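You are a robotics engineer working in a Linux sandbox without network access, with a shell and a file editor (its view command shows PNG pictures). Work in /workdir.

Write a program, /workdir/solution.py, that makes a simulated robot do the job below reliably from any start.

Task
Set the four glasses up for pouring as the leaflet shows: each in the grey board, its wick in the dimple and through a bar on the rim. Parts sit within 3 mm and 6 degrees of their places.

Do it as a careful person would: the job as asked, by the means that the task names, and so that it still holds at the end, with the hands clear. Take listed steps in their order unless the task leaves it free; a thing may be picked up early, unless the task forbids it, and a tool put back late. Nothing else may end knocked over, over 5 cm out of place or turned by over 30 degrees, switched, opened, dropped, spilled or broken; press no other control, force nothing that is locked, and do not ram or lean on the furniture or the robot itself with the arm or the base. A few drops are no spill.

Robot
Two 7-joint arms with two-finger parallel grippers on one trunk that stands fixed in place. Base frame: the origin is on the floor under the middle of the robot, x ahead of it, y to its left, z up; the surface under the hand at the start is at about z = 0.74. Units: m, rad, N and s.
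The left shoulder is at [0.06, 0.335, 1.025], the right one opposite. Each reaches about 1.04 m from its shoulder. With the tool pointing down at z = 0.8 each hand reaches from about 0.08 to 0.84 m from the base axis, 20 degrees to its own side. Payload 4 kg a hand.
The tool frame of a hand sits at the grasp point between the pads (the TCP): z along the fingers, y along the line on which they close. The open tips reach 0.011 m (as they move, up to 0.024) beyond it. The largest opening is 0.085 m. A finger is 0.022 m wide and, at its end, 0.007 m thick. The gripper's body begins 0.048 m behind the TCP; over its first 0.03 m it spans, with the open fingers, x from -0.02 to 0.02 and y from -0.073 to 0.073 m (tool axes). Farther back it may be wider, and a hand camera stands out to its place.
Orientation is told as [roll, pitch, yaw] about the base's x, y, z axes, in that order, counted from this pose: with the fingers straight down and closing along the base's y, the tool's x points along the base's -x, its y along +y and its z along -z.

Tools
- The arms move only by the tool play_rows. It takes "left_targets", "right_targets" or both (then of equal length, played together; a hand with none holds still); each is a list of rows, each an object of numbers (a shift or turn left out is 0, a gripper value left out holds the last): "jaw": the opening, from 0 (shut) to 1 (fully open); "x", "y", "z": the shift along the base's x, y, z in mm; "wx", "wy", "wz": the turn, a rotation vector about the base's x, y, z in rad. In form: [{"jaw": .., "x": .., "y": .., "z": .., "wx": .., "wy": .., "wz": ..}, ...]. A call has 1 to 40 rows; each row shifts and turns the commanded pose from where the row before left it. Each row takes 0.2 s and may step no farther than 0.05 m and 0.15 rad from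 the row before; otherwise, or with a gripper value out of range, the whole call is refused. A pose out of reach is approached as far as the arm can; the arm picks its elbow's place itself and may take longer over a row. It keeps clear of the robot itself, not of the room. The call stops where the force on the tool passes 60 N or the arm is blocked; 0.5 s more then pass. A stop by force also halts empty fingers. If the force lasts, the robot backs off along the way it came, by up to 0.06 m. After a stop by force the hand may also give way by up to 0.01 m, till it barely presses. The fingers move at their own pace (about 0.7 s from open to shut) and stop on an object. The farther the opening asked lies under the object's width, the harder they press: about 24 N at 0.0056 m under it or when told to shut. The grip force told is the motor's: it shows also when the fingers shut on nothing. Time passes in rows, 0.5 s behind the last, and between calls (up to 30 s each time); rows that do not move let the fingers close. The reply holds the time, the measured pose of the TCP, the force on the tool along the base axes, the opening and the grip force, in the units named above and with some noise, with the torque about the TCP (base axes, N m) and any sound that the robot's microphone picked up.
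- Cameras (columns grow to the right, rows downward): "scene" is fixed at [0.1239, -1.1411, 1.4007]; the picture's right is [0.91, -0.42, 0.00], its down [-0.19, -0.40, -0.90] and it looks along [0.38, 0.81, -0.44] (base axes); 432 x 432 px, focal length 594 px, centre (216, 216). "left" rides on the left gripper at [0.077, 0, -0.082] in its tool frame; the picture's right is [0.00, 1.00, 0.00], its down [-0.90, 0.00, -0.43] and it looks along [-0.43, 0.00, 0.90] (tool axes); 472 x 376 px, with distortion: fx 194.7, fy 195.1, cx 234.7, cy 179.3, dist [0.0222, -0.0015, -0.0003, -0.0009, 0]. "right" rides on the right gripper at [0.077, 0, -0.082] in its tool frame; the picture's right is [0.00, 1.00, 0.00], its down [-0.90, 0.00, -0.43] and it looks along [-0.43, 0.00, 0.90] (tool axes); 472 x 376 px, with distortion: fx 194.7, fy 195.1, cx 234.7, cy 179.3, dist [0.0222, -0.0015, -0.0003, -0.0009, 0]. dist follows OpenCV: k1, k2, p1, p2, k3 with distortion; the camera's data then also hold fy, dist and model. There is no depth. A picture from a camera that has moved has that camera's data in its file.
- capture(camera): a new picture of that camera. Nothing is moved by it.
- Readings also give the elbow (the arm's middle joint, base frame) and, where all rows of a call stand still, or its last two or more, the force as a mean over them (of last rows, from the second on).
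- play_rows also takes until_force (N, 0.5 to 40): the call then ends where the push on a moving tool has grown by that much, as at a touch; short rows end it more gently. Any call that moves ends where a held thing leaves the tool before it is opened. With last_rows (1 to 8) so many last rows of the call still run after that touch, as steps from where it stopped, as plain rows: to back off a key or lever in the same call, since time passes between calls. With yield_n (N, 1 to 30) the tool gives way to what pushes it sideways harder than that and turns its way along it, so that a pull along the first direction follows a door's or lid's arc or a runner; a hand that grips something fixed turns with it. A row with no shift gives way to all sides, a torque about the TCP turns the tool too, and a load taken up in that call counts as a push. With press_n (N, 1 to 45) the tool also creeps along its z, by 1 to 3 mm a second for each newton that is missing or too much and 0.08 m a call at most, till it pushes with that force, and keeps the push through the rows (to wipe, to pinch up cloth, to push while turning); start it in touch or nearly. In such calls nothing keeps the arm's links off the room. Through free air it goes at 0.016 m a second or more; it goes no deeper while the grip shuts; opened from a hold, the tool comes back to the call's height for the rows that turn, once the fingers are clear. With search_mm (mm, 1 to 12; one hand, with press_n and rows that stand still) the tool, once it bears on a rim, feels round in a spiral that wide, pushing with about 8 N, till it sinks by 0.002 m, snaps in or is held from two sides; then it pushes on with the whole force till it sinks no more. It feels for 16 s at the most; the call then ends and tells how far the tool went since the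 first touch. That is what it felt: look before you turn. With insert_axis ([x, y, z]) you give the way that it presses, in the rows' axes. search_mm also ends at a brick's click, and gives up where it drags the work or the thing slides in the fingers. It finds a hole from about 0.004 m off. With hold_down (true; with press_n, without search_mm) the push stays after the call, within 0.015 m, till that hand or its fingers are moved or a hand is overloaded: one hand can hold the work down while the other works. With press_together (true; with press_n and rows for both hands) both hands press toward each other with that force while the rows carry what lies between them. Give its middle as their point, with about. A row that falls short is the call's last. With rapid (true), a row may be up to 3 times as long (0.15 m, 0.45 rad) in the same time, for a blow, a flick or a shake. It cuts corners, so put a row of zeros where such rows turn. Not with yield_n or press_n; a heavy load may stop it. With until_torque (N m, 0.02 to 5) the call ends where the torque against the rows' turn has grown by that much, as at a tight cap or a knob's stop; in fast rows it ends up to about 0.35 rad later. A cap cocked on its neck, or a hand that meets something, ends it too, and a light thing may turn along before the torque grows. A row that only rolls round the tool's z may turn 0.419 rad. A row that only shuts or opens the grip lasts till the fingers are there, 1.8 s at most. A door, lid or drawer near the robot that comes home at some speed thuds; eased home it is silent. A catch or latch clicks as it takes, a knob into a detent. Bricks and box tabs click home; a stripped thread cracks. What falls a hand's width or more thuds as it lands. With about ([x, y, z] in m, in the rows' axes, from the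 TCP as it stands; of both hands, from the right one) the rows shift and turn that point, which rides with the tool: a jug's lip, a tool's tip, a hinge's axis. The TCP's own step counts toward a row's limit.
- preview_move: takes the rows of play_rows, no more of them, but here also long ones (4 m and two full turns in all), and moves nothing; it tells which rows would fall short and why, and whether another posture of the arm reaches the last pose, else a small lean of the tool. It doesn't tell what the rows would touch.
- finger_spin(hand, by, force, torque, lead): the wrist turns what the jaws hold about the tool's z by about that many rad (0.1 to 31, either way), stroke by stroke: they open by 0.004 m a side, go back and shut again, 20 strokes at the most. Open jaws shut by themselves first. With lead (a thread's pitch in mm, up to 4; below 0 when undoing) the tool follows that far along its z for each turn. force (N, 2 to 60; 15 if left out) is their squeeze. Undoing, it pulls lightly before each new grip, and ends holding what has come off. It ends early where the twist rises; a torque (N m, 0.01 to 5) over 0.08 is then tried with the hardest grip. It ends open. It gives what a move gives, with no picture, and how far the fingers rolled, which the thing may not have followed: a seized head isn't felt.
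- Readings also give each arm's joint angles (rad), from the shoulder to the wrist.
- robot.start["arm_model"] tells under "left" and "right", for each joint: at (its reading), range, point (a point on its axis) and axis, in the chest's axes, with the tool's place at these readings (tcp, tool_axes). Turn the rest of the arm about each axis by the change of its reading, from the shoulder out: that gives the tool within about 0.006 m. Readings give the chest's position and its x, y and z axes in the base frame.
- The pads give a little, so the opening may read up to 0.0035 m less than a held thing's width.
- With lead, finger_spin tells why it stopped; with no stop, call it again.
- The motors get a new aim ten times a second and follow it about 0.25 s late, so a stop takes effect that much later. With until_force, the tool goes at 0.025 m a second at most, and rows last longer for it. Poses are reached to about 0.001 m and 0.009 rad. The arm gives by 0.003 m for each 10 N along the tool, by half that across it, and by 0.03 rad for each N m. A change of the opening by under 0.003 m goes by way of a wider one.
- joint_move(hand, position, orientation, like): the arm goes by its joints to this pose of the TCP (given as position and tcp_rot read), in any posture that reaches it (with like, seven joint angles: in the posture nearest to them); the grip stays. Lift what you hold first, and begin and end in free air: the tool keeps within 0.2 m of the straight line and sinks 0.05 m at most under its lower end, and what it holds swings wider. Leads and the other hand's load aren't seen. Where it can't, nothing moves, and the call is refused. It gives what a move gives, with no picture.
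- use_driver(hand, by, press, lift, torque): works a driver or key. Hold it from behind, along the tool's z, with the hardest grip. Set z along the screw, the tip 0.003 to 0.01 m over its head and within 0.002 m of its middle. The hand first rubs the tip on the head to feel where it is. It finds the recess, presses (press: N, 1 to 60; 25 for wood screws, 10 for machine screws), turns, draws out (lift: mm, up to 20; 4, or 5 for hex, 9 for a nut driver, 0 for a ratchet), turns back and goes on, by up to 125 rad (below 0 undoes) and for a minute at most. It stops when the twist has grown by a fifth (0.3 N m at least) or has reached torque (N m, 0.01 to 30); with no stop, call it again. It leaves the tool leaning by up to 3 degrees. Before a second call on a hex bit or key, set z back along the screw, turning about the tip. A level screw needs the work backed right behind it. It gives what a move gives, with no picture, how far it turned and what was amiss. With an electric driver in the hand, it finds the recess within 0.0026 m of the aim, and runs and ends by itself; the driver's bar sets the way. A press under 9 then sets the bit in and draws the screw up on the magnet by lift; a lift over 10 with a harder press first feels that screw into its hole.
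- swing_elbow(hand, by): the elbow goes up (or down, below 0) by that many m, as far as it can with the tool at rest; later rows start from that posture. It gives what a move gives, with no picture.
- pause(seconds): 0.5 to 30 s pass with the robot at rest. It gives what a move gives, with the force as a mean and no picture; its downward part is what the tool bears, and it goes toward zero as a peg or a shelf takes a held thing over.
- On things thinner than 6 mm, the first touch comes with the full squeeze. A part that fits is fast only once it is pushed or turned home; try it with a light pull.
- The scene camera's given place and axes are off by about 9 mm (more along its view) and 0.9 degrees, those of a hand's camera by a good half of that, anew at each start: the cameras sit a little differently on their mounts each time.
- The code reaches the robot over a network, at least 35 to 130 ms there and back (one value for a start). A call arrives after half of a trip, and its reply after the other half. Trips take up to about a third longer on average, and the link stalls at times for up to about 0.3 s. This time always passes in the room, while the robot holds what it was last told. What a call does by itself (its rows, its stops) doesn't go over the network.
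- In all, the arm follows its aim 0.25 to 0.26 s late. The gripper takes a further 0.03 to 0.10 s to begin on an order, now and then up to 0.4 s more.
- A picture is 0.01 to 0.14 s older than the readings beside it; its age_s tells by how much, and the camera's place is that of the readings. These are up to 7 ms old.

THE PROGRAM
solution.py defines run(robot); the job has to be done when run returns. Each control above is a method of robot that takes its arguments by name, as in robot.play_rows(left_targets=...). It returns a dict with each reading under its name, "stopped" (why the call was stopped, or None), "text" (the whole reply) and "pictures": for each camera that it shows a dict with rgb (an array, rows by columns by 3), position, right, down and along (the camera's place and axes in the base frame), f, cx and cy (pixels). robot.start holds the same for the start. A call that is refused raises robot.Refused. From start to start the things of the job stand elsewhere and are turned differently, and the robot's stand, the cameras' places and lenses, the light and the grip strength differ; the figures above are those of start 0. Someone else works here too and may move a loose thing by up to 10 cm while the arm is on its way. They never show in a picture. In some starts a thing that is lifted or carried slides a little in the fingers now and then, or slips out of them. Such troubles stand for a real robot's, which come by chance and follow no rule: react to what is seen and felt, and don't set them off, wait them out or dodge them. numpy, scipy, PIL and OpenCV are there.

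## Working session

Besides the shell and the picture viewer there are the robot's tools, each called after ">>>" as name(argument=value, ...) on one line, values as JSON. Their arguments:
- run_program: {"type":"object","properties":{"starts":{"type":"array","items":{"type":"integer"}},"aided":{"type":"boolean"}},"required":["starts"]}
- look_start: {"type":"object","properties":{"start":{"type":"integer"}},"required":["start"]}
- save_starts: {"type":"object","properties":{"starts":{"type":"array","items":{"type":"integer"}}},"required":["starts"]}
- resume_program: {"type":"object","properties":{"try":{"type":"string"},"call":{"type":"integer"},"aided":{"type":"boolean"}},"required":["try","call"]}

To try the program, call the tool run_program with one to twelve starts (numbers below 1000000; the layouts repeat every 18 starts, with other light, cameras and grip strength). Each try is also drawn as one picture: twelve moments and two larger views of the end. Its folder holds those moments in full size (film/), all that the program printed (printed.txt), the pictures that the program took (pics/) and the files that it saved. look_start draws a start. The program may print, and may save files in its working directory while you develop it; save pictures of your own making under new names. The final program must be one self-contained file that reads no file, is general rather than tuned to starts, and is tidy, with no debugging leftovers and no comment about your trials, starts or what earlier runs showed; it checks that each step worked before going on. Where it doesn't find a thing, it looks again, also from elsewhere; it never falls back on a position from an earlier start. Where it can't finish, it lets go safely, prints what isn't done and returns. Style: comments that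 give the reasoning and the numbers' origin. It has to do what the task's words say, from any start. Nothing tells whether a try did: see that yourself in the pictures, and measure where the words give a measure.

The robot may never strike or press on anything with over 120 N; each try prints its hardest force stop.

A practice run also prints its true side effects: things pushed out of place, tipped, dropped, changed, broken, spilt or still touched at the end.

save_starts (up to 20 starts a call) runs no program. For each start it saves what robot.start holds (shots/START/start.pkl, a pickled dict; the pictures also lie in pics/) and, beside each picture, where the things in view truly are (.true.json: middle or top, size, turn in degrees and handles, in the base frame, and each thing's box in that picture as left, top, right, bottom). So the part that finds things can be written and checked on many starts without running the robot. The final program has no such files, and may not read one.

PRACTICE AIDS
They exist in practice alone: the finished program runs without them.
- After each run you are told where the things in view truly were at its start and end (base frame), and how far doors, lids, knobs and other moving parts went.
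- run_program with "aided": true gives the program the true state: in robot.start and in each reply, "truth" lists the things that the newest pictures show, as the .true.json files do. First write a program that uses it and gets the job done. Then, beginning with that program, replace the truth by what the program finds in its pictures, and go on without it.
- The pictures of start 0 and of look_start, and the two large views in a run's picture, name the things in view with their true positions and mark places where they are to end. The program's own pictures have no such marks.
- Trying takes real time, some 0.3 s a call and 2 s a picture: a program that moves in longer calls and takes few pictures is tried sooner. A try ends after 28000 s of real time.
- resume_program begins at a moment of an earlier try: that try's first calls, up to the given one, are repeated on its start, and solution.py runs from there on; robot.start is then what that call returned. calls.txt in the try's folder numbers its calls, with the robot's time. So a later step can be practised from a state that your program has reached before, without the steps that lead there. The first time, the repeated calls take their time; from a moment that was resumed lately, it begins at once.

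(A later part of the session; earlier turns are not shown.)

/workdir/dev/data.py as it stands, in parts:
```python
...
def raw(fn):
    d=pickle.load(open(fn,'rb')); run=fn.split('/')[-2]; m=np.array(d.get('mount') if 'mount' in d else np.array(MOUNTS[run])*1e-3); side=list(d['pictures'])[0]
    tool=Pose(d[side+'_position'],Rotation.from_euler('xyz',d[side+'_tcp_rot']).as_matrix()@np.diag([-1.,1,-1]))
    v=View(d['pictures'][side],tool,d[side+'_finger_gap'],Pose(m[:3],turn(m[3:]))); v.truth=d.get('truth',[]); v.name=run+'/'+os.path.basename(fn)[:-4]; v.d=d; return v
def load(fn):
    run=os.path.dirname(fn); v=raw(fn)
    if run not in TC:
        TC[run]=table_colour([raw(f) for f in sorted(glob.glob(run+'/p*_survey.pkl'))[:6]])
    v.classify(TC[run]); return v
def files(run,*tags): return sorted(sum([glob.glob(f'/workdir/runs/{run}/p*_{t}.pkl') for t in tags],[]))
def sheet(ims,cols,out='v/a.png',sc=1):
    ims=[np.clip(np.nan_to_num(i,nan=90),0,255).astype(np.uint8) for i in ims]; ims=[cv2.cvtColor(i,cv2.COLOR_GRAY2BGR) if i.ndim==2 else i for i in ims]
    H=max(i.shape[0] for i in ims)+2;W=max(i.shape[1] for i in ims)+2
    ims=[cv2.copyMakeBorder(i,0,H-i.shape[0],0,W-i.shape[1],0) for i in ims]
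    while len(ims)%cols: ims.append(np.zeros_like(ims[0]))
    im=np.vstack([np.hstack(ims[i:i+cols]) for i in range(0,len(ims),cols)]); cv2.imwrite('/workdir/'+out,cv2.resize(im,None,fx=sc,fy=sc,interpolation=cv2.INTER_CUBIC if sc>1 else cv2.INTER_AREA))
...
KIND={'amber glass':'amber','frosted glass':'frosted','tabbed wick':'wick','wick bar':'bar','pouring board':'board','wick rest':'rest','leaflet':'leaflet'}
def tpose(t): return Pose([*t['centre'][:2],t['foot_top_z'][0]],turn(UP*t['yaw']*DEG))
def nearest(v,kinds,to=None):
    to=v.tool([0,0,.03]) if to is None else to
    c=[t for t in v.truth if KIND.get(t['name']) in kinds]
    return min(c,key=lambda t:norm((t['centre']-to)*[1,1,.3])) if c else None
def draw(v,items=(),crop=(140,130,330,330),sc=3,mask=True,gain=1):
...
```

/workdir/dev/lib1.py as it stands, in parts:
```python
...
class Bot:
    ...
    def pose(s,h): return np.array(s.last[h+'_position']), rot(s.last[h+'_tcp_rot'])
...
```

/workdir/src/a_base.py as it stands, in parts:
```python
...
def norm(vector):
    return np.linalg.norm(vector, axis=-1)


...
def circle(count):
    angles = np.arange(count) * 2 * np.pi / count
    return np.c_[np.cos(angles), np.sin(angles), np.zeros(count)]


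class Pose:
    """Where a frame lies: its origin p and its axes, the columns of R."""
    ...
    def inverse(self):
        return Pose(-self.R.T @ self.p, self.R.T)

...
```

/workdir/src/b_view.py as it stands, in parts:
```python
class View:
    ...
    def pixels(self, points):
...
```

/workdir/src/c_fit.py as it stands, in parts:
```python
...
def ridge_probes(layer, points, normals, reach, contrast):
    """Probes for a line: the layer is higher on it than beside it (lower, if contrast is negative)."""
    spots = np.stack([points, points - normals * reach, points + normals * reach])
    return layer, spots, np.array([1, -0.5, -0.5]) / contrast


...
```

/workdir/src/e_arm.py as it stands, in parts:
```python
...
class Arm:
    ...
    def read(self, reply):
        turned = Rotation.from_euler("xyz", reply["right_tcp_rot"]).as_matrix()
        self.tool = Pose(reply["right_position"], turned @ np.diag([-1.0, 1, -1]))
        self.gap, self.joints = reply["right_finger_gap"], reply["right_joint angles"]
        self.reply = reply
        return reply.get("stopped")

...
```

View /workdir/v/a.png

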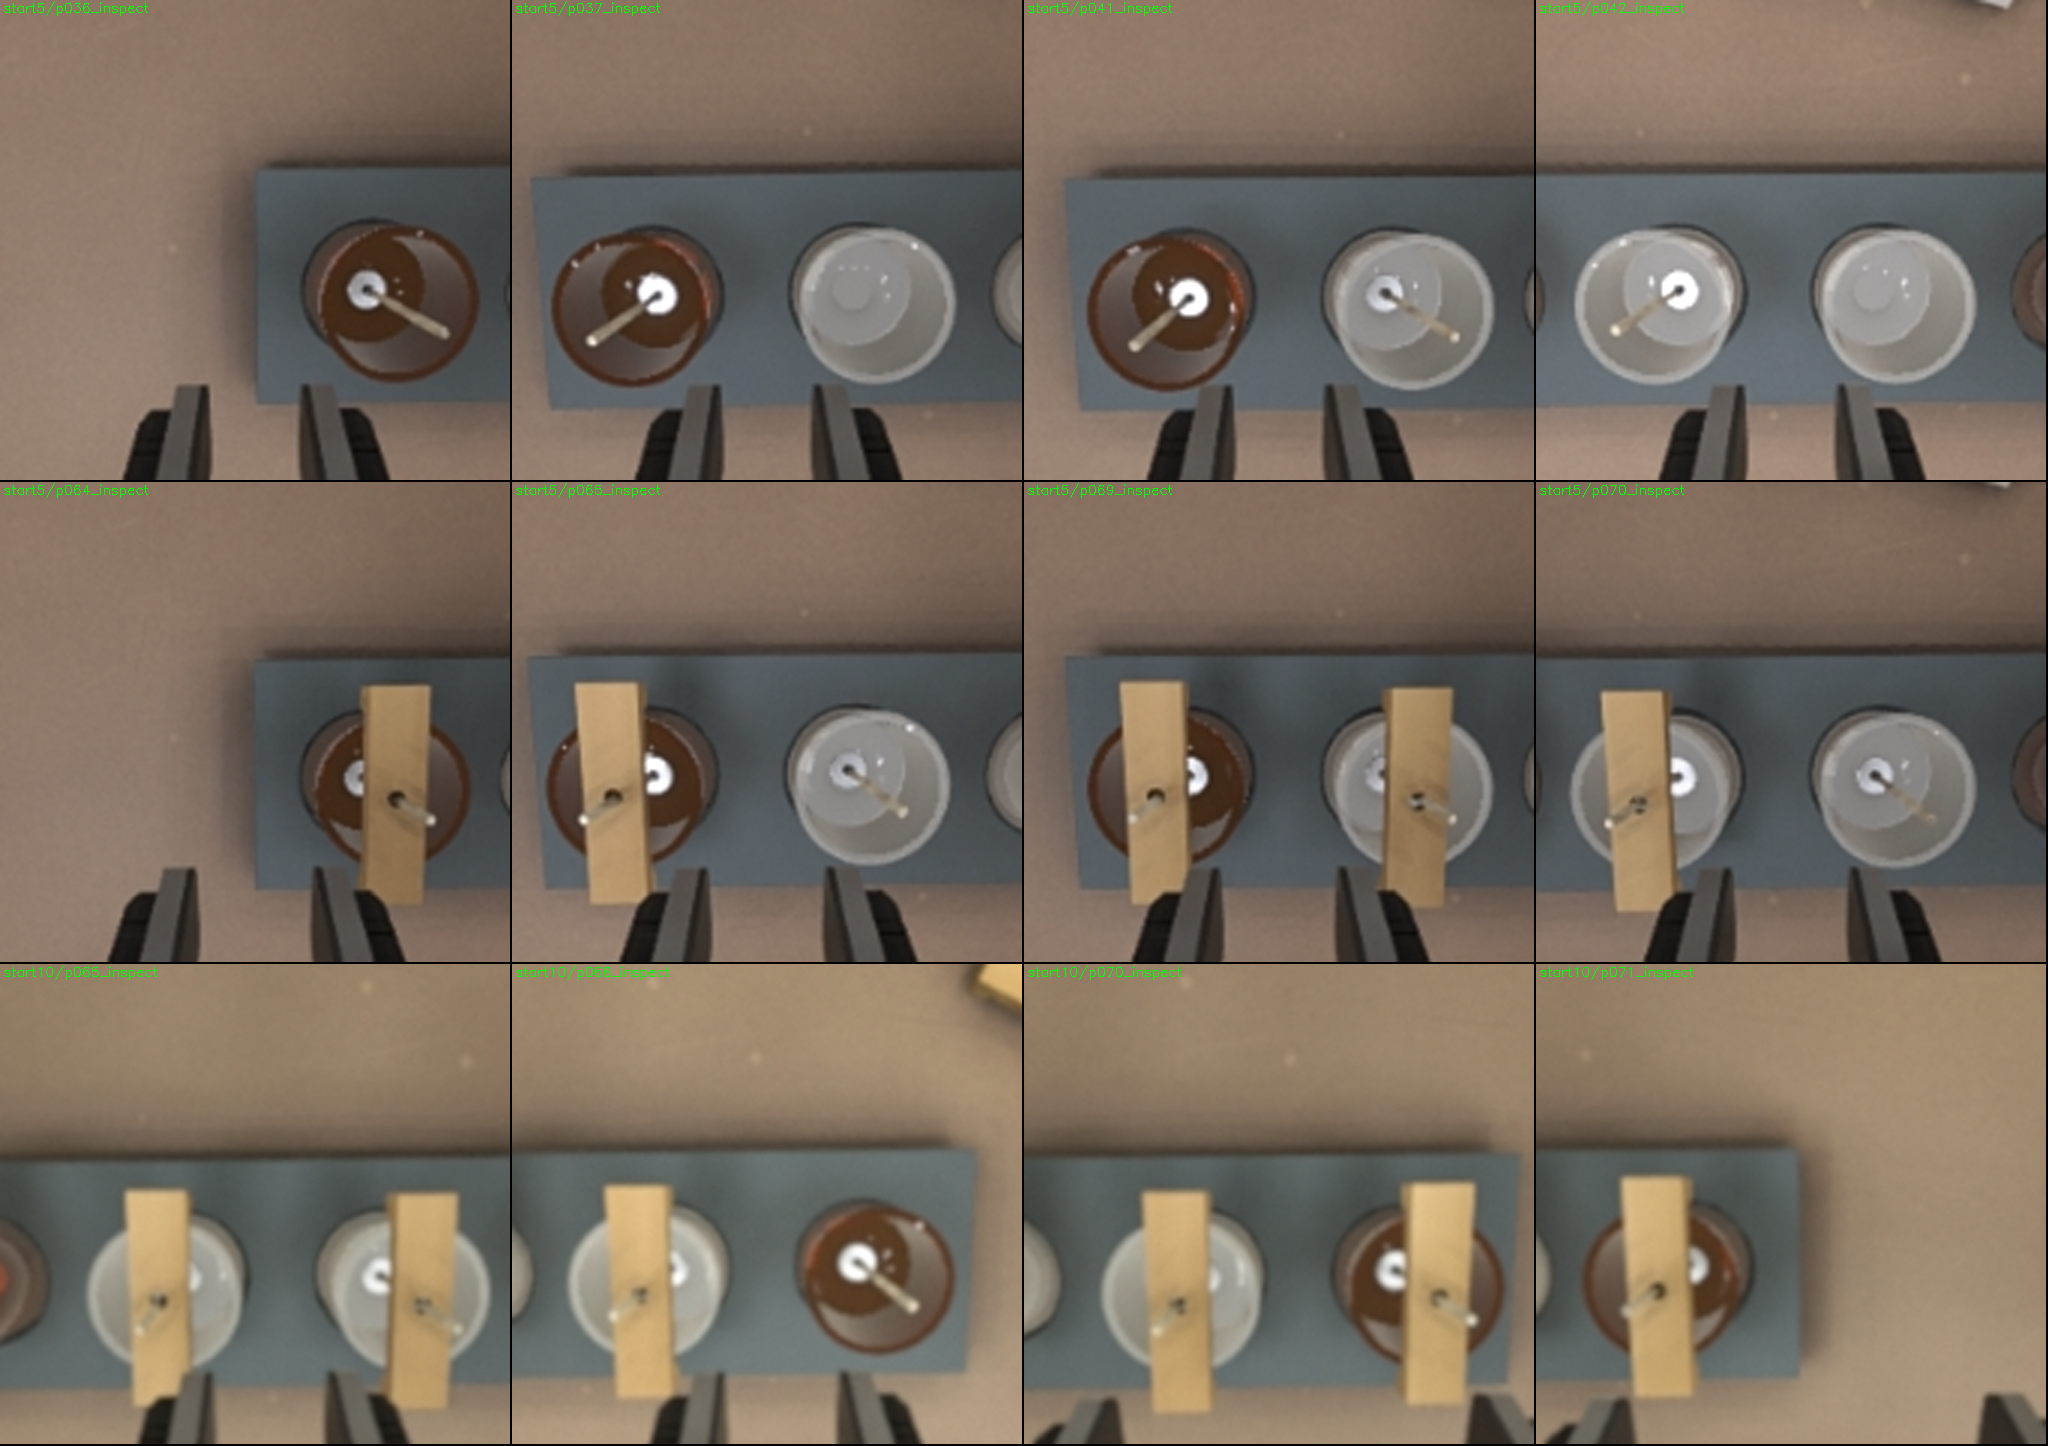

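```bash
cd /workdir; export OMP_NUM_THREADS=1; cat > dev/tstem.py <<'E'
exec(open('dev/data.py').read())
def thin(v):
    d=cv2.getStructuringElement(cv2.MORPH_ELLIPSE,(7,7)); l=v.layers
    th=lambda a:cv2.morphologyEx(cv2.GaussianBlur(a.astype(np.float32),(0,0),.6),cv2.MORPH_TOPHAT,d)
    l['thin']=np.minimum(np.maximum(th(l['b'])/.2,th(l['yellow'])/.07),1.5)
def mk(lo):
    def model(kind,view,pose):
        pixel = norm(pose(UP * 0.07) - view.camera.p) / view.focal[0]
        axis = np.linspace(lo, WICK[2] - 0.001, 18)[:, None] * UP
        side=np.cross(UP,pose.inverse()(view.camera.p)); side/=norm(side)
        if lo>.05: return [ridge_probes('thin',axis,side,0.0015+2*pixel,.4)]
        spots = np.stack([axis] + [axis + side * (0.0015 + 2 * pixel) for side in circle(6)])
        return [("thin", spots, np.array([6, -1, -1, -1, -1, -1, -1]) / 6 / 0.4)]
    return model
if __name__=='__main__':
  ims=[]
  for run in ('009_start5','009_start10','008_start2','009_start9','009_start24'):
    f=files(run,'inspect'); out=[]
    for a,b in zip(f[::2],f[1::2]):
        vs=[load(a),load(b)]; [thin(v) for v in vs]
        mid=(vs[0].camera.p+vs[1].camera.p)/2-[.03,0,.2]; g=nearest(vs[0],('amber','frosted'),mid); P=tpose(g)
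        P,_=fit(vs,KIND[g['name']],Pose(P.p),[.002,.002,0,0,0,0])
        w=nearest(vs[0],('wick',),P.p); bb=nearest(vs[0],('bar',),P.p+UP*.06)
        hw=w and norm((w['centre']-P.p)[:2])<.02; hb=bb and norm((bb['centre']-P.p)[:2])<.02
        foot=Pose(P(UP*.004))
        s,q=fit(vs,'wick',foot,[0,0,0,.45,.45,0],model=mk(.025)); s2,q2=fit(vs,'wick',foot,[0,0,0,.04,.04,0],model=mk(.069)); s3,q3=fit(vs,'wick',foot,[.002,.002,0,0,0,0])
        out.append(f"{'B' if hb else 'W' if hw else '-'} {q:.2f}@{s.tilt/DEG:.0f} {q2:.2f}@{s2.tilt/DEG:.0f} t{q3:.2f}")
        if run=='009_start10' and (hw): ims.append(vs[0].layers['thin'][70:230,150:320]*170)
    print(run,' | '.join(out))
  sheet(ims,4,sc=2)
E
python3 dev/tstem.py
```

```text
009_start5 - 0.33@9 0.06@1 t0.27 | - 0.11@10 0.07@2 t0.12 | - 0.12@10 0.07@2 t0.08 | - 0.21@7 0.04@1 t0.15 | W 0.58@1 0.79@1 t0.68 | W 0.52@1 0.72@1 t0.37 | W 0.43@1 0.72@0 t0.42 | W 0.66@0 0.79@0 t0.71 | B 0.32@14 0.38@2 t0.47 | B 0.31@11 0.43@2 t0.28 | B 0.32@13 0.48@2 t0.31 | B 0.32@11 0.41@1 t0.48
009_start10 - 0.28@10 0.03@1 t0.18 | - 0.05@10 0.05@2 t0.09 | - 0.11@11 0.06@1 t0.08 | - 0.24@12 0.05@1 t0.27 | W 0.56@1 0.79@0 t0.63 | W 0.39@0 0.66@0 t0.39 | W 0.40@1 0.64@1 t0.39 | W 0.54@0 0.79@0 t0.65 | B 0.32@16 0.33@1 t0.42 | B 0.24@16 0.22@2 t0.28 | B 0.28@16 0.25@2 t0.29 | B 0.30@12 0.40@1 t0.44
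008_start2 - 0.20@13 0.07@1 t0.36 | - 0.13@9 0.07@1 t0.18 | - 0.13@20 0.09@1 t0.12 | - 0.16@9 0.07@1 t0.33 | W 0.56@0 0.79@0 t0.73 | W 0.48@1 0.69@1 t0.49 | W 0.49@1 0.69@1 t0.51 | W 0.58@1 0.78@0 t0.74 | B 0.30@13 0.41@1 t0.54 | B 0.32@12 0.34@2 t0.32
009_start9 - 0.33@10 0.04@1 t0.30 | - 0.10@10 0.05@0 t0.13 | - 0.15@11 0.07@1 t0.10 | - 0.20@8 0.05@3 t0.30 | W 0.55@1 0.79@0 t0.69 | W 0.39@0 0.65@0 t0.39 | W 0.43@0 0.68@0 t0.43 | W 0.58@0 0.79@0 t0.71 | B 0.34@12 0.46@1 t0.47
009_start24 - 0.20@10 0.04@2 t0.21 | - 0.09@12 0.06@2 t0.10 | - 0.12@9 0.05@0 t0.14 | - 0.30@16 0.04@1 t0.37 | W 0.55@1 0.79@0 t0.66 | W 0.46@0 0.70@0 t0.44 | W 0.46@0 0.68@0 t0.44 | W 0.58@0 0.79@0 t0.67 | B 0.29@14 0.23@1 t0.48
```

View /workdir/v/a.png

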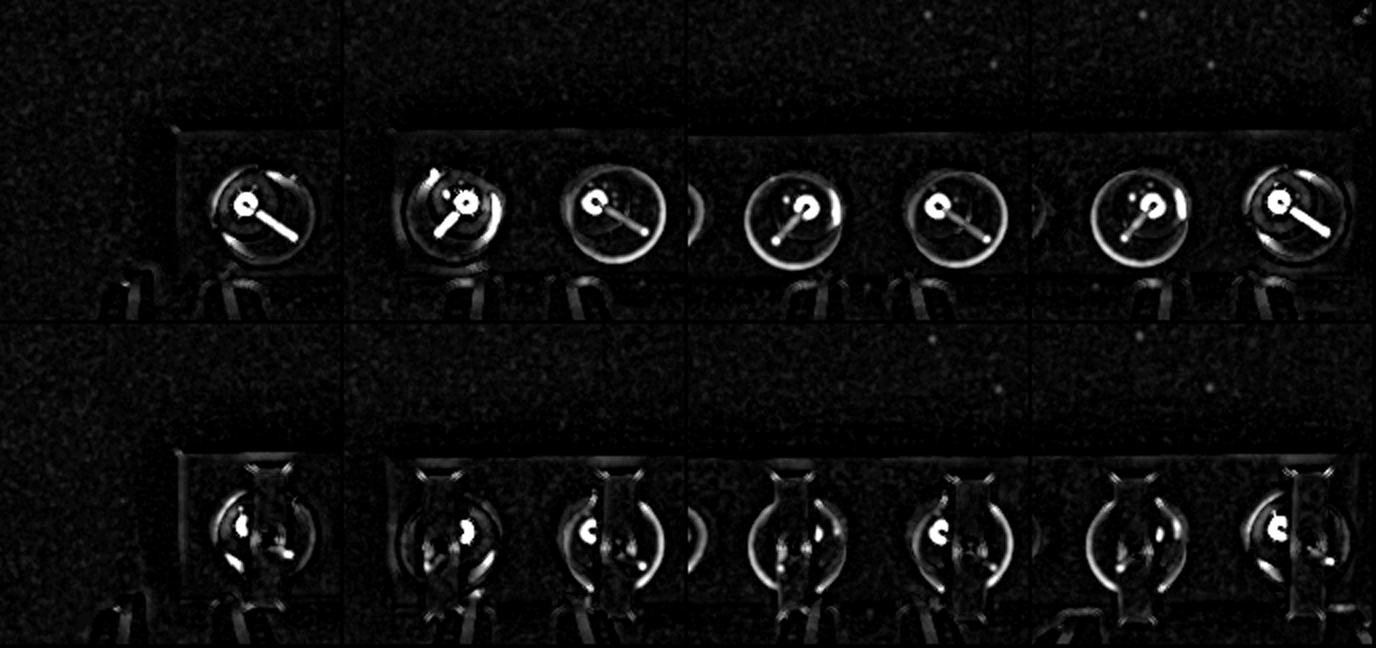

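```bash
cd /workdir; grep -E "#10[5-8] " runs/009_start12/log.txt | cut -c1-100; cat > solution.py <<'E'
import numpy as np
np.set_printoptions(precision=0,suppress=True,linewidth=200)
def run(robot):
    def P(o): return np.array(o['right_position'])*1e3
    def G(o):
        g=min([t for t in o['truth'] if 'glass' in t['name']],key=lambda t:np.linalg.norm(np.array(t['centre'])*1e3-P(o)))
        return np.array(g['centre'])*1e3-P(o),g['tilt'],round(o['right_finger_gap']*1e3,1),o['right_gripper_force'],o['time'],(o['stopped'] or '')[:70]
    print(*G(robot.start))
    print(*G(robot.play_rows(right_targets=[dict(z=15)]*3)))
    for i in range(9):
        print(*G(robot.play_rows(right_targets=[dict(y=-12)]*3)))
E
```

```text
   #105 play_ n=1 t=153.2 [679.2 195.6 791.5] [15.  24.7  0.1] gap=75.4 F=[-0.2, -0.7, -0.4] J=[ 0.7
   #106 play_ n=1 t=154.8 [679.1 195.8 791.8] [15.  24.7  0. ] gap=48.8 F=[-0.2, -0.6, 2.4] J=[ 0.7 
   #107 play_ n=1 t=155.6 [679.  195.4 802.4] [15.  24.6  0.1] gap=48.8 F=[1.3, 0.2, -0.6] J=[ 0.7  
   #108 play_ n=31 t=162.4 [ 678.4 -161.9  832.8] [45.1 25.4  0.2] gap=48.8 F=[0.3, 0.3, -0.8] J=[-0
```

>>> resume_program(try="runs/009_start12", call=107, aided=true)

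```text
start 12: the program ran to its end; ended at 169 s after 10 calls; force stops 0; side effects: vo glass is still touched; picture: runs/012_start12/film.png
truly, at the start (base frame, m): amber glass middle [0.514, 0.096, 0.769], turned -79.0 degrees; tabbed wick middle [0.571, -0.103, 0.795], turned -91.0 degrees; wick bar middle [0.528, -0.405, 0.747], turned 50.0 degrees; frosted glass middle [0.526, 0.017, 0.769], turned 141.0 degrees; tabbed wick middle [0.57, -0.145, 0.795], turned -91.0 degrees; wick bar middle [0.616, -0.392, 0.747], turned 134.0 degrees; frosted glass middle [0.681, 0.197, 0.769], turned -111.0 degrees; tabbed wick middle [0.569, -0.187, 0.795], turned -91.0 degrees; wick bar middle [0.778, -0.183, 0.747], turned 116.0 degrees; amber glass middle [0.713, 0.107, 0.769], turned -61.0 degrees; tabbed wick middle [0.569, -0.229, 0.795], turned -91.0 degrees; wick bar middle [0.778, -0.311, 0.747], turned -101.0 degrees; wick rest middle [0.57, -0.166, 0.746], turned -91.0 degrees; pouring board middle [0.68, -0.12, 0.752], turned -90.0 degrees
truly, at the end (base frame, m): amber glass middle [0.514, 0.096, 0.769], turned -79.0 degrees; tabbed wick middle [0.571, -0.103, 0.795], turned -91.0 degrees; wick bar middle [0.528, -0.405, 0.747], turned 50.0 degrees; frosted glass middle [0.68, -0.08, 0.781], turned -132.0 degrees; tabbed wick middle [0.57, -0.145, 0.795], turned -91.0 degrees; wick bar middle [0.616, -0.392, 0.747], turned 134.0 degrees; frosted glass middle [0.679, -0.097, 0.84], turned -112.0 degrees; tabbed wick middle [0.569, -0.187, 0.795], turned -91.0 degrees; wick bar middle [0.778, -0.183, 0.747], turned 116.0 degrees; amber glass middle [0.679, -0.011, 0.789], turned -67.0 degrees; tabbed wick middle [0.569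, -0.229, 0.795], turned -91.0 degrees; wick bar middle [0.778, -0.311, 0.747], turned -101.0 degrees; pouring board middle [0.68, -0.12, 0.752], turned -90.0 degrees; wick rest middle [0.57, -0.166, 0.746], turned -91.0 degrees; leaflet middle [0.962, -0.172, 0.873], turned -79.0 degrees; gift tray middle [0.652, 0.425, 0.755], turned -90.0 degrees
[  2.   0. -26.] 0 48.8 0.0 155.6 
[  2.   0. -34.] 0 48.8 43.6 156.9 
[  1.   0. -38.] 3 48.8 43.2 158.8 
[  1.   0. -38.] 3 48.8 42.5 160.1 
[  1.   0. -38.] 3 48.8 42.7 161.3 
[  1.  -0. -38.] 3 48.8 42.5 162.4 
[  2.   2. -38.] 5 48.8 42.6 163.6 
[  2.   4. -37.] 8 49.3 43.1 165.2 stopped in row 3 (right hand): the arm was blocked; the commanded pose
[  3.   4. -36.] 8 49.3 43.6 166.4 
[  2.   3. -37.] 8 49.3 43.2 167.5 
[  2.   3. -37.] 8 49.3 43.2 168.7
```

>>> resume_program(try="runs/008_start6", call=113, aided=true)

```text
start 6: the program ran to its end; ended at 168 s after 10 calls; force stops 0; side effects: vo glass is still touched; picture: runs/013_start6/film.png
truly, at the start (base frame, m): amber glass middle [0.569, 0.14, 0.769], turned -23.0 degrees; tabbed wick middle [0.62, -0.191, 0.795], turned -103.0 degrees; wick bar middle [0.729, -0.412, 0.747], turned 3.0 degrees; frosted glass middle [0.592, -0.028, 0.769], turned -52.0 degrees; tabbed wick middle [0.61, -0.232, 0.795], turned -103.0 degrees; wick bar middle [0.847, -0.346, 0.747], turned -78.0 degrees; frosted glass middle [0.69, 0.097, 0.769], turned 174.0 degrees; tabbed wick middle [0.601, -0.273, 0.795], turned -103.0 degrees; wick bar middle [0.61, -0.445, 0.747], turned 134.0 degrees; amber glass middle [0.886, 0.122, 0.769], turned -131.0 degrees; tabbed wick middle [0.592, -0.314, 0.795], turned -103.0 degrees; wick bar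 middle [0.53, -0.389, 0.747], turned -106.0 degrees; wick rest middle [0.606, -0.252, 0.746], turned -103.0 degrees; pouring board middle [0.73, -0.17, 0.752], turned -90.0 degrees; gift tray middle [0.702, 0.375, 0.755], turned -90.0 degrees
truly, at the end (base frame, m): amber glass middle [0.731, -0.05, 0.781], turned 1.0 degrees; tabbed wick middle [0.62, -0.191, 0.795], turned -103.0 degrees; wick bar middle [0.729, -0.412, 0.747], turned 3.0 degrees; frosted glass middle [0.731, -0.13, 0.781], turned 25.0 degrees; tabbed wick middle [0.61, -0.232, 0.795], turned -103.0 degrees; wick bar middle [0.847, -0.346, 0.747], turned -78.0 degrees; frosted glass middle [0.688, -0.228, 0.813], turned 178.0 degrees; tabbed wick middle [0.601, -0.273, 0.795], turned -103.0 degrees; wick bar middle [0.61, -0.445, 0.747], turned 134.0 degrees; amber glass middle [0.886, 0.122, 0.769], turned -131.0 degrees; tabbed wick middle [0.592, -0.314, 0.795], turned -103.0 degrees; wick bar middle [0.53, -0.389, 0.747], turned -106.0 degrees; pouring board middle [0.73, -0.17, 0.752], turned -90.0 degrees; wick rest middle [0.606, -0.252, 0.746], turned -103.0 degrees; leaflet middle [0.999, -0.238, 0.873], turned -85.0 degrees
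[  1.  -1. -35.] 0 50.2 0.0 156.9 
[  1.  -0. -36.] 0 49.3 34.9 158.1 
[  1.   0. -35.] 0 49.3 34.2 159.2 
[  0.  -0. -36.] 0 49.3 34.4 160.4 
[  1.   0. -35.] 0 49.3 34.4 161.5 
[  0.   0. -36.] 2 48.6 34.1 162.7 
[  1.   0. -35.] 1 48.6 33.9 163.8 
[  0.  -0. -35.] 2 48.6 33.8 165.0 
[  0.  -0. -35.] 1 48.6 34.1 166.1 
[  0.  -0. -36.] 1 48.6 34.0 167.3 
[  0.   0. -36.] 1 48.6 33.3 168.4
```

```bash
cd /workdir; grep -n -i "glass" runs/007_start6/solution.py | head -12 | cut -c1-220; cat runs/007_start6/printed.txt | head -20 | cut -c1-200; ls runs/007_start6 | grep pkl | tr '\n' ' ' | cut -c1-900
```

```text
64:    if 'glass' in o['name'] or o['name']=='tabbed wick': r=np.linalg.norm(d,axis=-1)-(.025 if 'glass' in o['name'] else .004)
79:        full=len(old)>={'amber glass':2,'frosted glass':2,'tabbed wick':4,'wick bar':4}.get(name,1)
124:      g=max([t for t in W if t['name']==name+' glass' and not t.get('done')],key=lambda t:t['c'][1])
  go left t=2.7 [0.3297 0.4499 1.0204] a=[ 1.799e+02 -1.000e-01  1.000e-01] err=[-0.3 -0.1  0.4] F=[0.  0.8 0.4] gap=0.0853 0.1 []
  go right t=8.6 [ 0.5013 -0.1994  1.0216] a=[-0.3 25.1  0.3] err=[1.3 0.6 1.6] F=[-0.7  0.3  0.6] gap=0.085 0.2 []
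  go right t=10.6 [ 0.4859 -0.4179  0.9722] a=[-0.1 25.   0. ] err=[ 1.   2.1 -0.9] F=[-0.1 -1.   0.3] gap=0.085 0.1 []
  go right t=12.7 [ 0.4831 -0.1711  0.9728] a=[ 0.3 24.9 -0.2] err=[-1.8 -1.1 -0.3] F=[-0.7 -0.2  0.1] gap=0.085 0.0 []
  go right t=14.8 [0.4858 0.0801 0.9721] a=[ 0.2 24.9 -0.2] err=[ 0.9  0.1 -1. ] F=[0.9 0.6 0.6] gap=0.085 0.0 []
  go right t=16.6 [0.6858 0.0293 0.9738] a=[-0.2 24.7  0.2] err=[ 0.9 -0.7  0.7] F=[-0.3  1.1 -0.3] gap=0.085 0.0 []
  go right t=19.4 [ 0.6823 -0.3807  0.9739] a=[-0.  25.2  0.1] err=[-2.6 -0.7  0.8] F=[-0.3 -0.3 -0.2] gap=0.085 0.1 []
  go right t=21.6 [ 0.6957 -0.1696  0.8508] a=[-0.1 25.1 -0.1] err=[ 0.8  0.4 -2.3] F=[ 0.3  0.9 -0.5] gap=0.085 0.1 []
  go right t=24.0 [ 0.6666 -0.2465  0.9132] a=[-44.9  -9.7  -0.1] err=[ 0.3 -0.2  0.6] F=[-0.5 -0.2  0.1] gap=0.085 0.1 []
  go right t=26.8 [ 0.6942 -0.1688  0.8387] a=[ 0.1 44.8  0.2] err=[0.7 1.2 1.1] F=[ 0.5 -0.2  0.2] gap=0.085 0.0 []
  go right t=30.4 [ 0.7304 -0.1845  0.8997] a=[89.9 14.8  0.2] err=[ 0.4 -1.3 -1.2] F=[-0.1  0.1  0.6] gap=0.085 0.1 []
  go right t=32.0 [ 0.7289 -0.2646  0.9108] a=[ 90.1 -15.   -0.1] err=[-1.1  1.   0.1] F=[ 0.4 -0.5  0. ] gap=0.085 0.0 []
  go right t=35.4 [ 0.6989 -0.1902  0.8562] a=[-0.1  9.9 -0.1] err=[ 0.5 -0.2  0.3] F=[-0.5  0.3 -0.2] gap=0.085 0.0 []
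PLAN amber [0.569 0.14  0.769] (15.5, np.float64(0.0366607616934419), array([0.56692945, 0.14      , 0.79372741]), array([0.        , 0.26179939, 0.        ]))
  go right t=38.5 [0.5668 0.1416 0.8998] a=[-0.2 15.2 -0.1] err=[-0.1  1.6 -0.2] F=[-0.4  0.5 -0.8] gap=0.075 0.0 []
SEE ghigh [0.569 0.14  0.769] yaw -23.0 tilt 0 [0.74, 0.798] in tool [-32.1   1.3 126.8]
  go right t=39.6 [0.5662 0.1382 0.833 ] a=[ 0.4 15.1  0.1] err=[-0.7 -1.8 -0.7] F=[-1.1  0.6  0.2] gap=0.075 0.2 []
SEE gover [0.569 0.14  0.769] yaw -23.0 tilt 0 [0.74, 0.798] in tool [-14.   -1.7  62.5]
  go right t=41.8 [0.5681 0.1403 0.795 ] a=[-0.1 15.   0. ] err=[1.2 0.3 1.3] F=[-0.4  0.2 -0.3] gap=0.075 0.0 []
SEE gat [0.569 0.14  0.769] yaw -23.0 tilt 0 [0.74, 0.798] in tool [-5.9  0.3 25.3]
p001_survey.pkl p002_survey.pkl p003_survey.pkl p004_survey.pkl p005_survey.pkl p006_cal.pkl p007_cal.pkl p008_cal.pkl p009_cal.pkl p010_cal.pkl p011_cal.pkl p012_ghigh.pkl p013_gover.pkl p014_gat.pkl p015_glift.pkl p016_ghover.pkl p017_lost.pkl p018_lost.pkl p019_ghigh.pkl p020_gover.pkl p021_gat.pkl p022_glift.pkl p023_ghover.pkl p024_gdone.pkl p025_ghigh.pkl p026_gover.pkl p027_gat.pkl p028_glift.pkl p029_ghover.pkl p030_gdone.pkl p031_ghigh.pkl p032_gover.pkl p033_gat.pkl p034_glift.pkl p035_ghover.pkl p036_gdone.pkl p037_whigh.pkl p038_wat.pkl p039_wlift.pkl p040_whigh2.pkl p041_whover.pkl p042_wdone.pkl p043_whigh.pkl p044_wat.pkl p045_wlift.pkl p046_whigh2.pkl p047_whover.pkl p048_wdone.pkl p049_whigh.pkl p050_wat.pkl p051_wlift.pkl p052_whigh2.pkl p053_whover.pkl p054_wdone.pkl p055_whigh.pkl p056_wat.pkl p057_wlift.pkl p058_whigh2.pkl p059_whover.pkl p060_wdone.pkl p061_bhigh.pk
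```

```bash
cd /workdir; sed -n '21,36p' runs/007_start6/printed.txt | cut -c1-170; echo; grep -h -E "^SEE (glift|ghover|wlift|whigh2|blift|bhover|bhigh2)" runs/007_start*/printed.txt runs/006*/printed.txt | awk '{print $2}' | sort | uniq -c; for r in 007_start0 007_start6 007_start11 007_start13 007_start15 007_start16 006_start1; do echo $r $(grep -h -E "^SEE (glift|ghover|wlift|whover|blift|bhover)" runs/$r/printed.txt | sed -E 's/SEE (..).* tilt ([0-9]+).* ([-0-9.]+) *\]$/\1:\3/' | sed -E 's/\.[0-9]*$//'); done
```

```text
  grip 0 0.0493 34.5 [-0.4 -0.7 -0.2] [0.5685 0.1401 0.7957]
  go right t=44.4 [0.5668 0.1395 0.818 ] a=[-0.1 15.   0.1] err=[-0.1 -0.5 -0.7] F=[-0.4 -0.5 -1.8] gap=0.0493 34.8 []
SEE glift [0.567 0.14  0.791] yaw -23.0 tilt 0 [0.762, 0.82] in tool [-6.8 -0.4 26.1]
  go right t=47.8 [ 0.7298 -0.0477  0.9087] a=[-0.1 15.3  0.1] err=[ 0.2  2.2 81. ] F=[ 0.9 -0.2  1.6] gap=0.0 25.4 ['stopped in row 14 (right hand): the held thing left 
SEE ghover [ 0.638 -0.063  0.765] yaw -5.0 tilt 90 [0.733, 0.797] in tool [-126.4   15.7  114.4]
LOST carry [ 0.7298 -0.0477  0.9087]
  go right t=48.8 [ 0.7269 -0.0477  0.9637] a=[-0.1 24.5 -0.1] err=[-2.9  0.  -6.3] F=[-0.3  0.  -0.9] gap=0.0851 0.2 []
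SEE lost [ 0.638 -0.063  0.765] yaw -5.0 tilt 90 [0.733, 0.797] in tool [-163.2   15.   144.1]
  go right t=50.9 [ 0.6064 -0.0623  0.8949] a=[-0.  25.1 -0.2] err=[3.5 0.7 1.8] F=[ 0.5  0.2 -0.2] gap=0.0851 0.0 []
{'name': 'amber glass', 'centre': [0.638, -0.063, 0.765], 'size': [0.05, 0.049, 0.058], 'yaw': -5.0, 'tilt': 90, 'foot_top_z': [0.733, 0.797], 'c': array([ 0.638, -0.063,
TIPPED {'name': 'amber glass', 'centre': [0.638, -0.063, 0.765], 'size': [0.05, 0.049, 0.058], 'yaw': -5.0, 'tilt': 90, 'foot_top_z': [0.733, 0.797], 'c': array([ 0.638, 
PLAN frosted [0.69  0.097 0.769] (15.5, np.float64(0.05427640387733205), array([0.68792945, 0.097     , 0.79372741]), array([0.        , 0.26179939, 0.        ]))
  go right t=53.9 [0.687  0.0968 0.8988] a=[ 0.1 15.2  0. ] err=[-0.9 -0.2 -1.2] F=[0.5 0.1 0.3] gap=0.0755 0.1 []
SEE ghigh [0.69  0.097 0.769] yaw 174.0 tilt 0 [0.74, 0.798] in tool [-31.1  -0.2 126.1]
  go right t=54.9 [0.6862 0.0985 0.8337] a=[ 0.1 14.7  0.2] err=[-1.7  1.5 -0. ] F=[ 0.2 -0.8  0.9] gap=0.0755 0.2 []
SEE gover [0.69  0.097 0.769] yaw 174.0 tilt 0 [0.74, 0.798] in tool [-12.8   1.8  63.5]

      4 bhover
     28 blift
     28 ghover
     28 glift
     24 whigh2
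     28 wlift
007_start0 gl:25 gh:25 gl:24 gh:24 gl:24 gh:24 gl:23 gh:23 wl:45 wh:45 wl:45 wh:45 wl:45 wh:44 wl:44 wh:44 bl:28 bl:25 bl:24 bl:26
007_start6 gl:26 gh:114 gl:23 gh:23 gl:24 gh:23 gl:21 gh:19 wl:47 wh:46 wl:45 wh:45 wl:46 wh:46 wl:44 wh:43 bl:25 bl:25 bl:28 bl:23
007_start11 gl:23 gh:25 gl:22 gh:23 gl:22 gh:22 gl:21 gh:22 wl:47 wh:47 wl:46 wh:46 wl:44 wh:43 wl:46 wh:47 bl:22 bl:22 bl:24 bl:23
007_start13 gl:25 gh:25 gl:24 gh:24 gl:24 gh:23 gl:23 gh:24 wl:46 wh:46 wl:49 wh:48 wl:47 wh:47 wl:44 wh:45 bl:27 bl:24 bl:25 bl:25
007_start15 gl:26 gh:26 gl:21 gh:22 gl:25 gh:25 gl:24 gh:25 wl:45 wh:46 wl:44 wh:44 wl:46 wh:45 wl:45 wh:45 bl:23 bl:22 bl:26 bl:26
007_start16 gl:26 gh:26 gl:23 gh:23 gl:24 gh:24 gl:24 gh:24 wl:46 wh:45 wl:47 wh:48 wl:44 wh:45 wl:45 wh:45 bl:25 bl:25 bl:26 bl:22
006_start1 gl:24 gh:24 gl:71 gh:56 gl:23 gh:23 gl:25 gh:25 wl:51 wh:51 wl:50 wh:50 wl:49 wh:49 wl:49 wh:49 bl:24 bh:24 bl:25 bh:25 bl:25 bh:25 bl:25 bh:25
```

```bash
cd /workdir; for s in 7 8 17 5; do echo == $s; grep -B3 -A12 "^N trouble the .* not where" runs/009_start$s/log.txt | grep "^N" | cut -c1-110 | head -3;  grep -B12 "^N trouble the .* not where" runs/009_start$s/log.txt | grep "^N plan" | cut -c1-60; grep -E "^N (glass|bar) " runs/009_start$s/log.txt | awk '{print $3, $4,$5,$6}' | tr '\n' ' '; echo; done; python3 - <<'E'
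import json,glob,numpy as np,pickle
d=[]
for s in range(18):
    T={}
    for f in glob.glob(f'shots/{s}/pics/*.true.json'):
        j=json.load(open(f)); j=j if isinstance(j,list) else j.get('things',j)
        for t in j: T[(t['name'],tuple(t['centre']))]=t
    d+=[(round(np.hypot(c[0]-.06,c[1]+.335),3),n[:5],s,c[:2]) for n,c in T if 'glass' in n or 'bar' in n]
print(sorted(d)[-8:], sorted(d)[:3])
m=pickle.load(open('shots/0/start.pkl','rb'))['arm_model']['right']; print([j['range'] for j in m['joints']] if 'joints' in m else m)
E
```

```text
== 7
N refind amber [690.   84.8 740. ] tilt 0.0 a=0.0000 q=0.13 err [ 10.   84.8 -12. ] ttilt 0 tz 0.752
N trouble the amber is not where it was [694.6  93.4 850.3] tilt 165.3 a=0.0000 q=0.00 
N plan amber [694.6  96.  740. ] tilt 0.0 a=2.7000 q=0.00 er
amber [694.6 96. 740. amber [547.9 65.8 740. frosted [1006.6 191.3 740. frosted [658.5 182.9 740. frosted [569.6 196.4 740. bar [ 830.5 -356. bar [ 576.5 -461. bar [ 649.3 -372.1 bar [ 526.8 -383.3 amber [607.8 137.8 740. frosted [1007.1 194.1 740. bar [ 830.5 -356.1 bar [ 576.5 -461.2 bar [ 649.3 -372.5 bar [ 526.9 -383.3 
== 8
N refind frosted [685.6 113.3 740. ] tilt 0.0 a=0.0000 q=0.07 err [-48.4  79.3   0. ] ttilt 0 tz 0.74
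N trouble the frosted is not where it was [689.5 107.6 852.3] tilt 165.0 a=0.0000 q=0.00 
N plan frosted [691.5 108.  740. ] tilt 0.0 a=1.3500 q=0.00 
amber [515.7 95.8 740. amber [778.7 145.9 740. frosted [691.5 108. 740. frosted [611.9 172.7 740. frosted [1016.7 -138.3 740. bar [ 734.1 -424.8 bar [ 485.8 -314.9 bar [ 626.7 -341.6 bar [ 627.7 -437.7 amber [778.3 145.7 740. frosted [734.5 34.6 740. frosted [611.6 173. 740. frosted [1019.9 -134.8 740. bar [ 734.1 -424.7 bar [ 626.9 -341.7 bar [ 485.9 -314.8 bar [ 627.8 -437.7 
== 17
N refind frosted [509.7 -73.9 740. ] tilt 0.0 a=0.0000 q=0.15 err [-66.3  49.1   0. ] ttilt 0 tz 0.74
N trouble the frosted is not where it was [532.5 -69.5 853. ] tilt 164.9 a=0.0000 q=0.00 
N plan frosted [534.9 -69.3 740. ] tilt 0.0 a=1.3500 q=0.00 
amber [498.8 52.6 740. amber [740.1 32.9 740. frosted [594.9 35. 740. frosted [534.9 -69.3 740. bar [ 776.9 -209.4 bar [ 517.2 -414.7 bar [ 658.3 -519.2 bar [ 548.3 -520.6 amber [498.7 51.9 740. frosted [595.1 34.7 740. frosted [ 575.9 -122.6 bar [ 776.9 -209.5 bar [ 517.6 -415.2 bar [ 658.7 -519.2 bar [ 548.5 -520.7 
== 5
N refind bar [ 685.  -407.9  740. ] tilt 0.0 a=0.0000 q=0.07 err [62.  48.1  0.5] ttilt 0 tz 0.74 dyaw -16.3
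N trouble the bar is not where it was [ 683.3 -406.7  772.7] tilt 164.9 a=0.0000 q=0.00 
N plan bar [ 688.4 -405.1  740. ] tilt 0.0 a=0.3769 q=0.00 e
amber [479.6 -6.2 740. amber [689.2 145.9 740. frosted [603.8 119.9 740. frosted [480.2 197.9 740. frosted [1005.3 183.9 740. bar [ 504.4 -334.2 bar [ 688.4 -405.1 bar [ 623.1 -347.9 bar [ 541.8 -469.3 frosted [1004.2 182.5 740. bar [ 623.4 -455.4 bar [ 504.2 -334.1 bar [ 623.1 -348.5 bar [ 541.8 -469.5 
[(np.float64(0.828), 'amber', 10, (0.76, 0.107)), (np.float64(0.829), 'amber', 0, (0.842, -0.06)), (np.float64(0.83), 'frost', 15, (0.771, 0.093)), (np.float64(0.837), 'amber', 13, (0.787, 0.08)), (np.float64(0.838), 'amber', 11, (0.801, 0.057)), (np.float64(0.86), 'amber', 4, (0.832, 0.045)), (np.float64(0.864), 'amber', 8, (0.778, 0.146)), (np.float64(0.944), 'amber', 6, (0.886, 0.122))] [(np.float64(0.365), 'wick ', 15, (0.424, -0.314)), (np.float64(0.381), 'amber', 9, (0.433, -0.258)), (np.float64(0.388), 'wick ', 1, (0.446, -0.3))]
{'at': [-0.25429, 0.55589, -0.86481, 1.50116, 0.43197, 1.28421, 2.48291], 'range': [[-3.05433, 3.05433], [-2.19911, 2.19911], [-3.05433, 3.05433], [0.03491, 2.53073], [-3.05433, 3.05433], [-2.04204, 2.04204], [-3.05433, 3.05433]], 'point': [[0.06, -0.33, -0.1284], [0.0586, -0.3352, 0.0], [0.1645, -0.3693, 0.1787], [0.269, -0.3922, 0.36], [0.4242, -0.2648, 0.3036], [0.5044, -0.2024, 0.2737], [0.5043, -0.2023, 0.1063]], 'axis': [[0.0, 0.0, 1.0], [0.2516, 0.9678, 0.0], [-0.5107, 0.1328, -0.8494], [-0.4623, 0.7906, 0.4015], [-0.7586, -0.5871, 0.2825], [-0.6121, 0.7908, -0.0001], [-0.0002, -0.0001, 1.0]], 'slides': [False, False, False, False, False, False, False], 'tcp': [0.5044, -0.2023, -0.0358], 'tool_axes': [[-1.0, -0.0001, -0.0002], [-0.0001, 1.0, 0.0001], [0.0002, 0.0001, -1.0]]}
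```

```bash
cd /workdir; export OMP_NUM_THREADS=1; grep -h "^N glass frosted \[10" runs/009*/log.txt | cut -c1-75 | head; cat > /tmp/a.py <<'E'
exec(open('dev/data.py').read())
vs=[load(f) for f in files('009_start5','stand_wick')[:2]+files('009_start10','lay_bar')[2:]]
sheet([draw(v,crop=(160,130,310,330),sc=3,mask=True) for v in vs],4)
E
python3 /tmp/a.py
```

```text
N glass frosted [1025.4 -349.6  740. ] tilt 0.0 a=0.4081 q=0.17 err [ 291.4
N glass frosted [1005.3  183.9  740. ] tilt 0.0 a=0.4590 q=0.18 err [400.3 
N glass frosted [1004.2  182.5  740. ] tilt 0.0 a=0.4642 q=0.16 err [374.2 
N glass frosted [1006.6  191.3  740. ] tilt 0.0 a=0.6752 q=0.15 err [347.6 
N glass frosted [1007.1  194.1  740. ] tilt 0.0 a=0.6742 q=0.13 err [327.1 
N glass frosted [1016.7 -138.3  740. ] tilt 0.0 a=0.4248 q=0.22 err [ 325.7
N glass frosted [1019.9 -134.8  740. ] tilt 0.0 a=0.4210 q=0.22 err [ 285.9
N glass frosted [1009.7 -150.9  740. ] tilt 0.0 a=0.5116 q=0.25 err [513.7 
N glass frosted [1009.8 -150.6  740. ] tilt 0.0 a=0.4673 q=0.25 err [379.8 
N glass frosted [1019.1 -455.8  740. ] tilt 0.0 a=0.4326 q=0.18 err [ 389.1
```

View /workdir/v/a.png

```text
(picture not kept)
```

```bash
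cd /workdir; ls src; mkdir -p old && cp -r src old/src_v1; python3 - <<'E'
import pickle
d=pickle.load(open('runs/009_start5/p001_survey.pkl','rb')); print([k for k in d])
E
export OMP_NUM_THREADS=1; cat > /tmp/a.py <<'E'
exec(open('dev/data.py').read())
ims=[]
for run in ('007_start6','007_start0','007_start11','007_start13','007_start15','007_start16'):
    for f in sorted(glob.glob(f'/workdir/runs/{run}/p*.pkl')):
        v=raw(f)
        for t in v.truth:
            if t['name'] in KIND and KIND[t['name']] in ('bar','amber','frosted') and t['tilt']>45:
                d=norm(v.camera.p-t['centre']); u=v.pixels(np.array(t['centre']))
                if d<.22 and 70<u[0]<400 and 60<u[1]<200: ims.append((d,run,t['tilt'],draw(v,crop=(int(u[0])-60,int(u[1])-55,int(u[0])+60,int(u[1])+55),sc=3,mask=False)))
print([(round(i[0],2),i[1][4:],i[2]) for i in ims][:40])
sheet([i[3] for i in ims][::max(1,len(ims)//12)][:12],6)
E
python3 /tmp/a.py
```

```text
a_base.py
b_view.py
c_fit.py
d_map.py
e_arm.py
f_job.py
['stopped', 'text', 'time', 'left_position', 'left_tcp_rot', 'left_contact_force', 'left_mean force', 'left_wrist_torque', 'left_finger_gap', 'left_gripper_force', 'left_joint angles', 'left_elbow', 'right_position', 'right_tcp_rot', 'right_contact_force', 'right_mean force', 'right_wrist_torque', 'right_finger_gap', 'right_gripper_force', 'right_joint angles', 'right_elbow', 'chest position', 'chest axes', 'truth', 'pictures', 'taken', 'mount']
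[(np.float64(0.16), 'start6', 90), (np.float64(0.12), 'start6', 90), (np.float64(0.14), 'start6', 90), (np.float64(0.21), 'start6', 90), (np.float64(0.19), 'start6', 180), (np.float64(0.18), 'start6', 180), (np.float64(0.19), 'start6', 180), (np.float64(0.2), 'start6', 180), (np.float64(0.19), 'start6', 180), (np.float64(0.2), 'start6', 180), (np.float64(0.2), 'start13', 180), (np.float64(0.21), 'start13', 180), (np.float64(0.21), 'start13', 180), (np.float64(0.21), 'start16', 60), (np.float64(0.2), 'start16', 60), (np.float64(0.15), 'start16', 60), (np.float64(0.21), 'start16', 60), (np.float64(0.19), 'start16', 90)]
```

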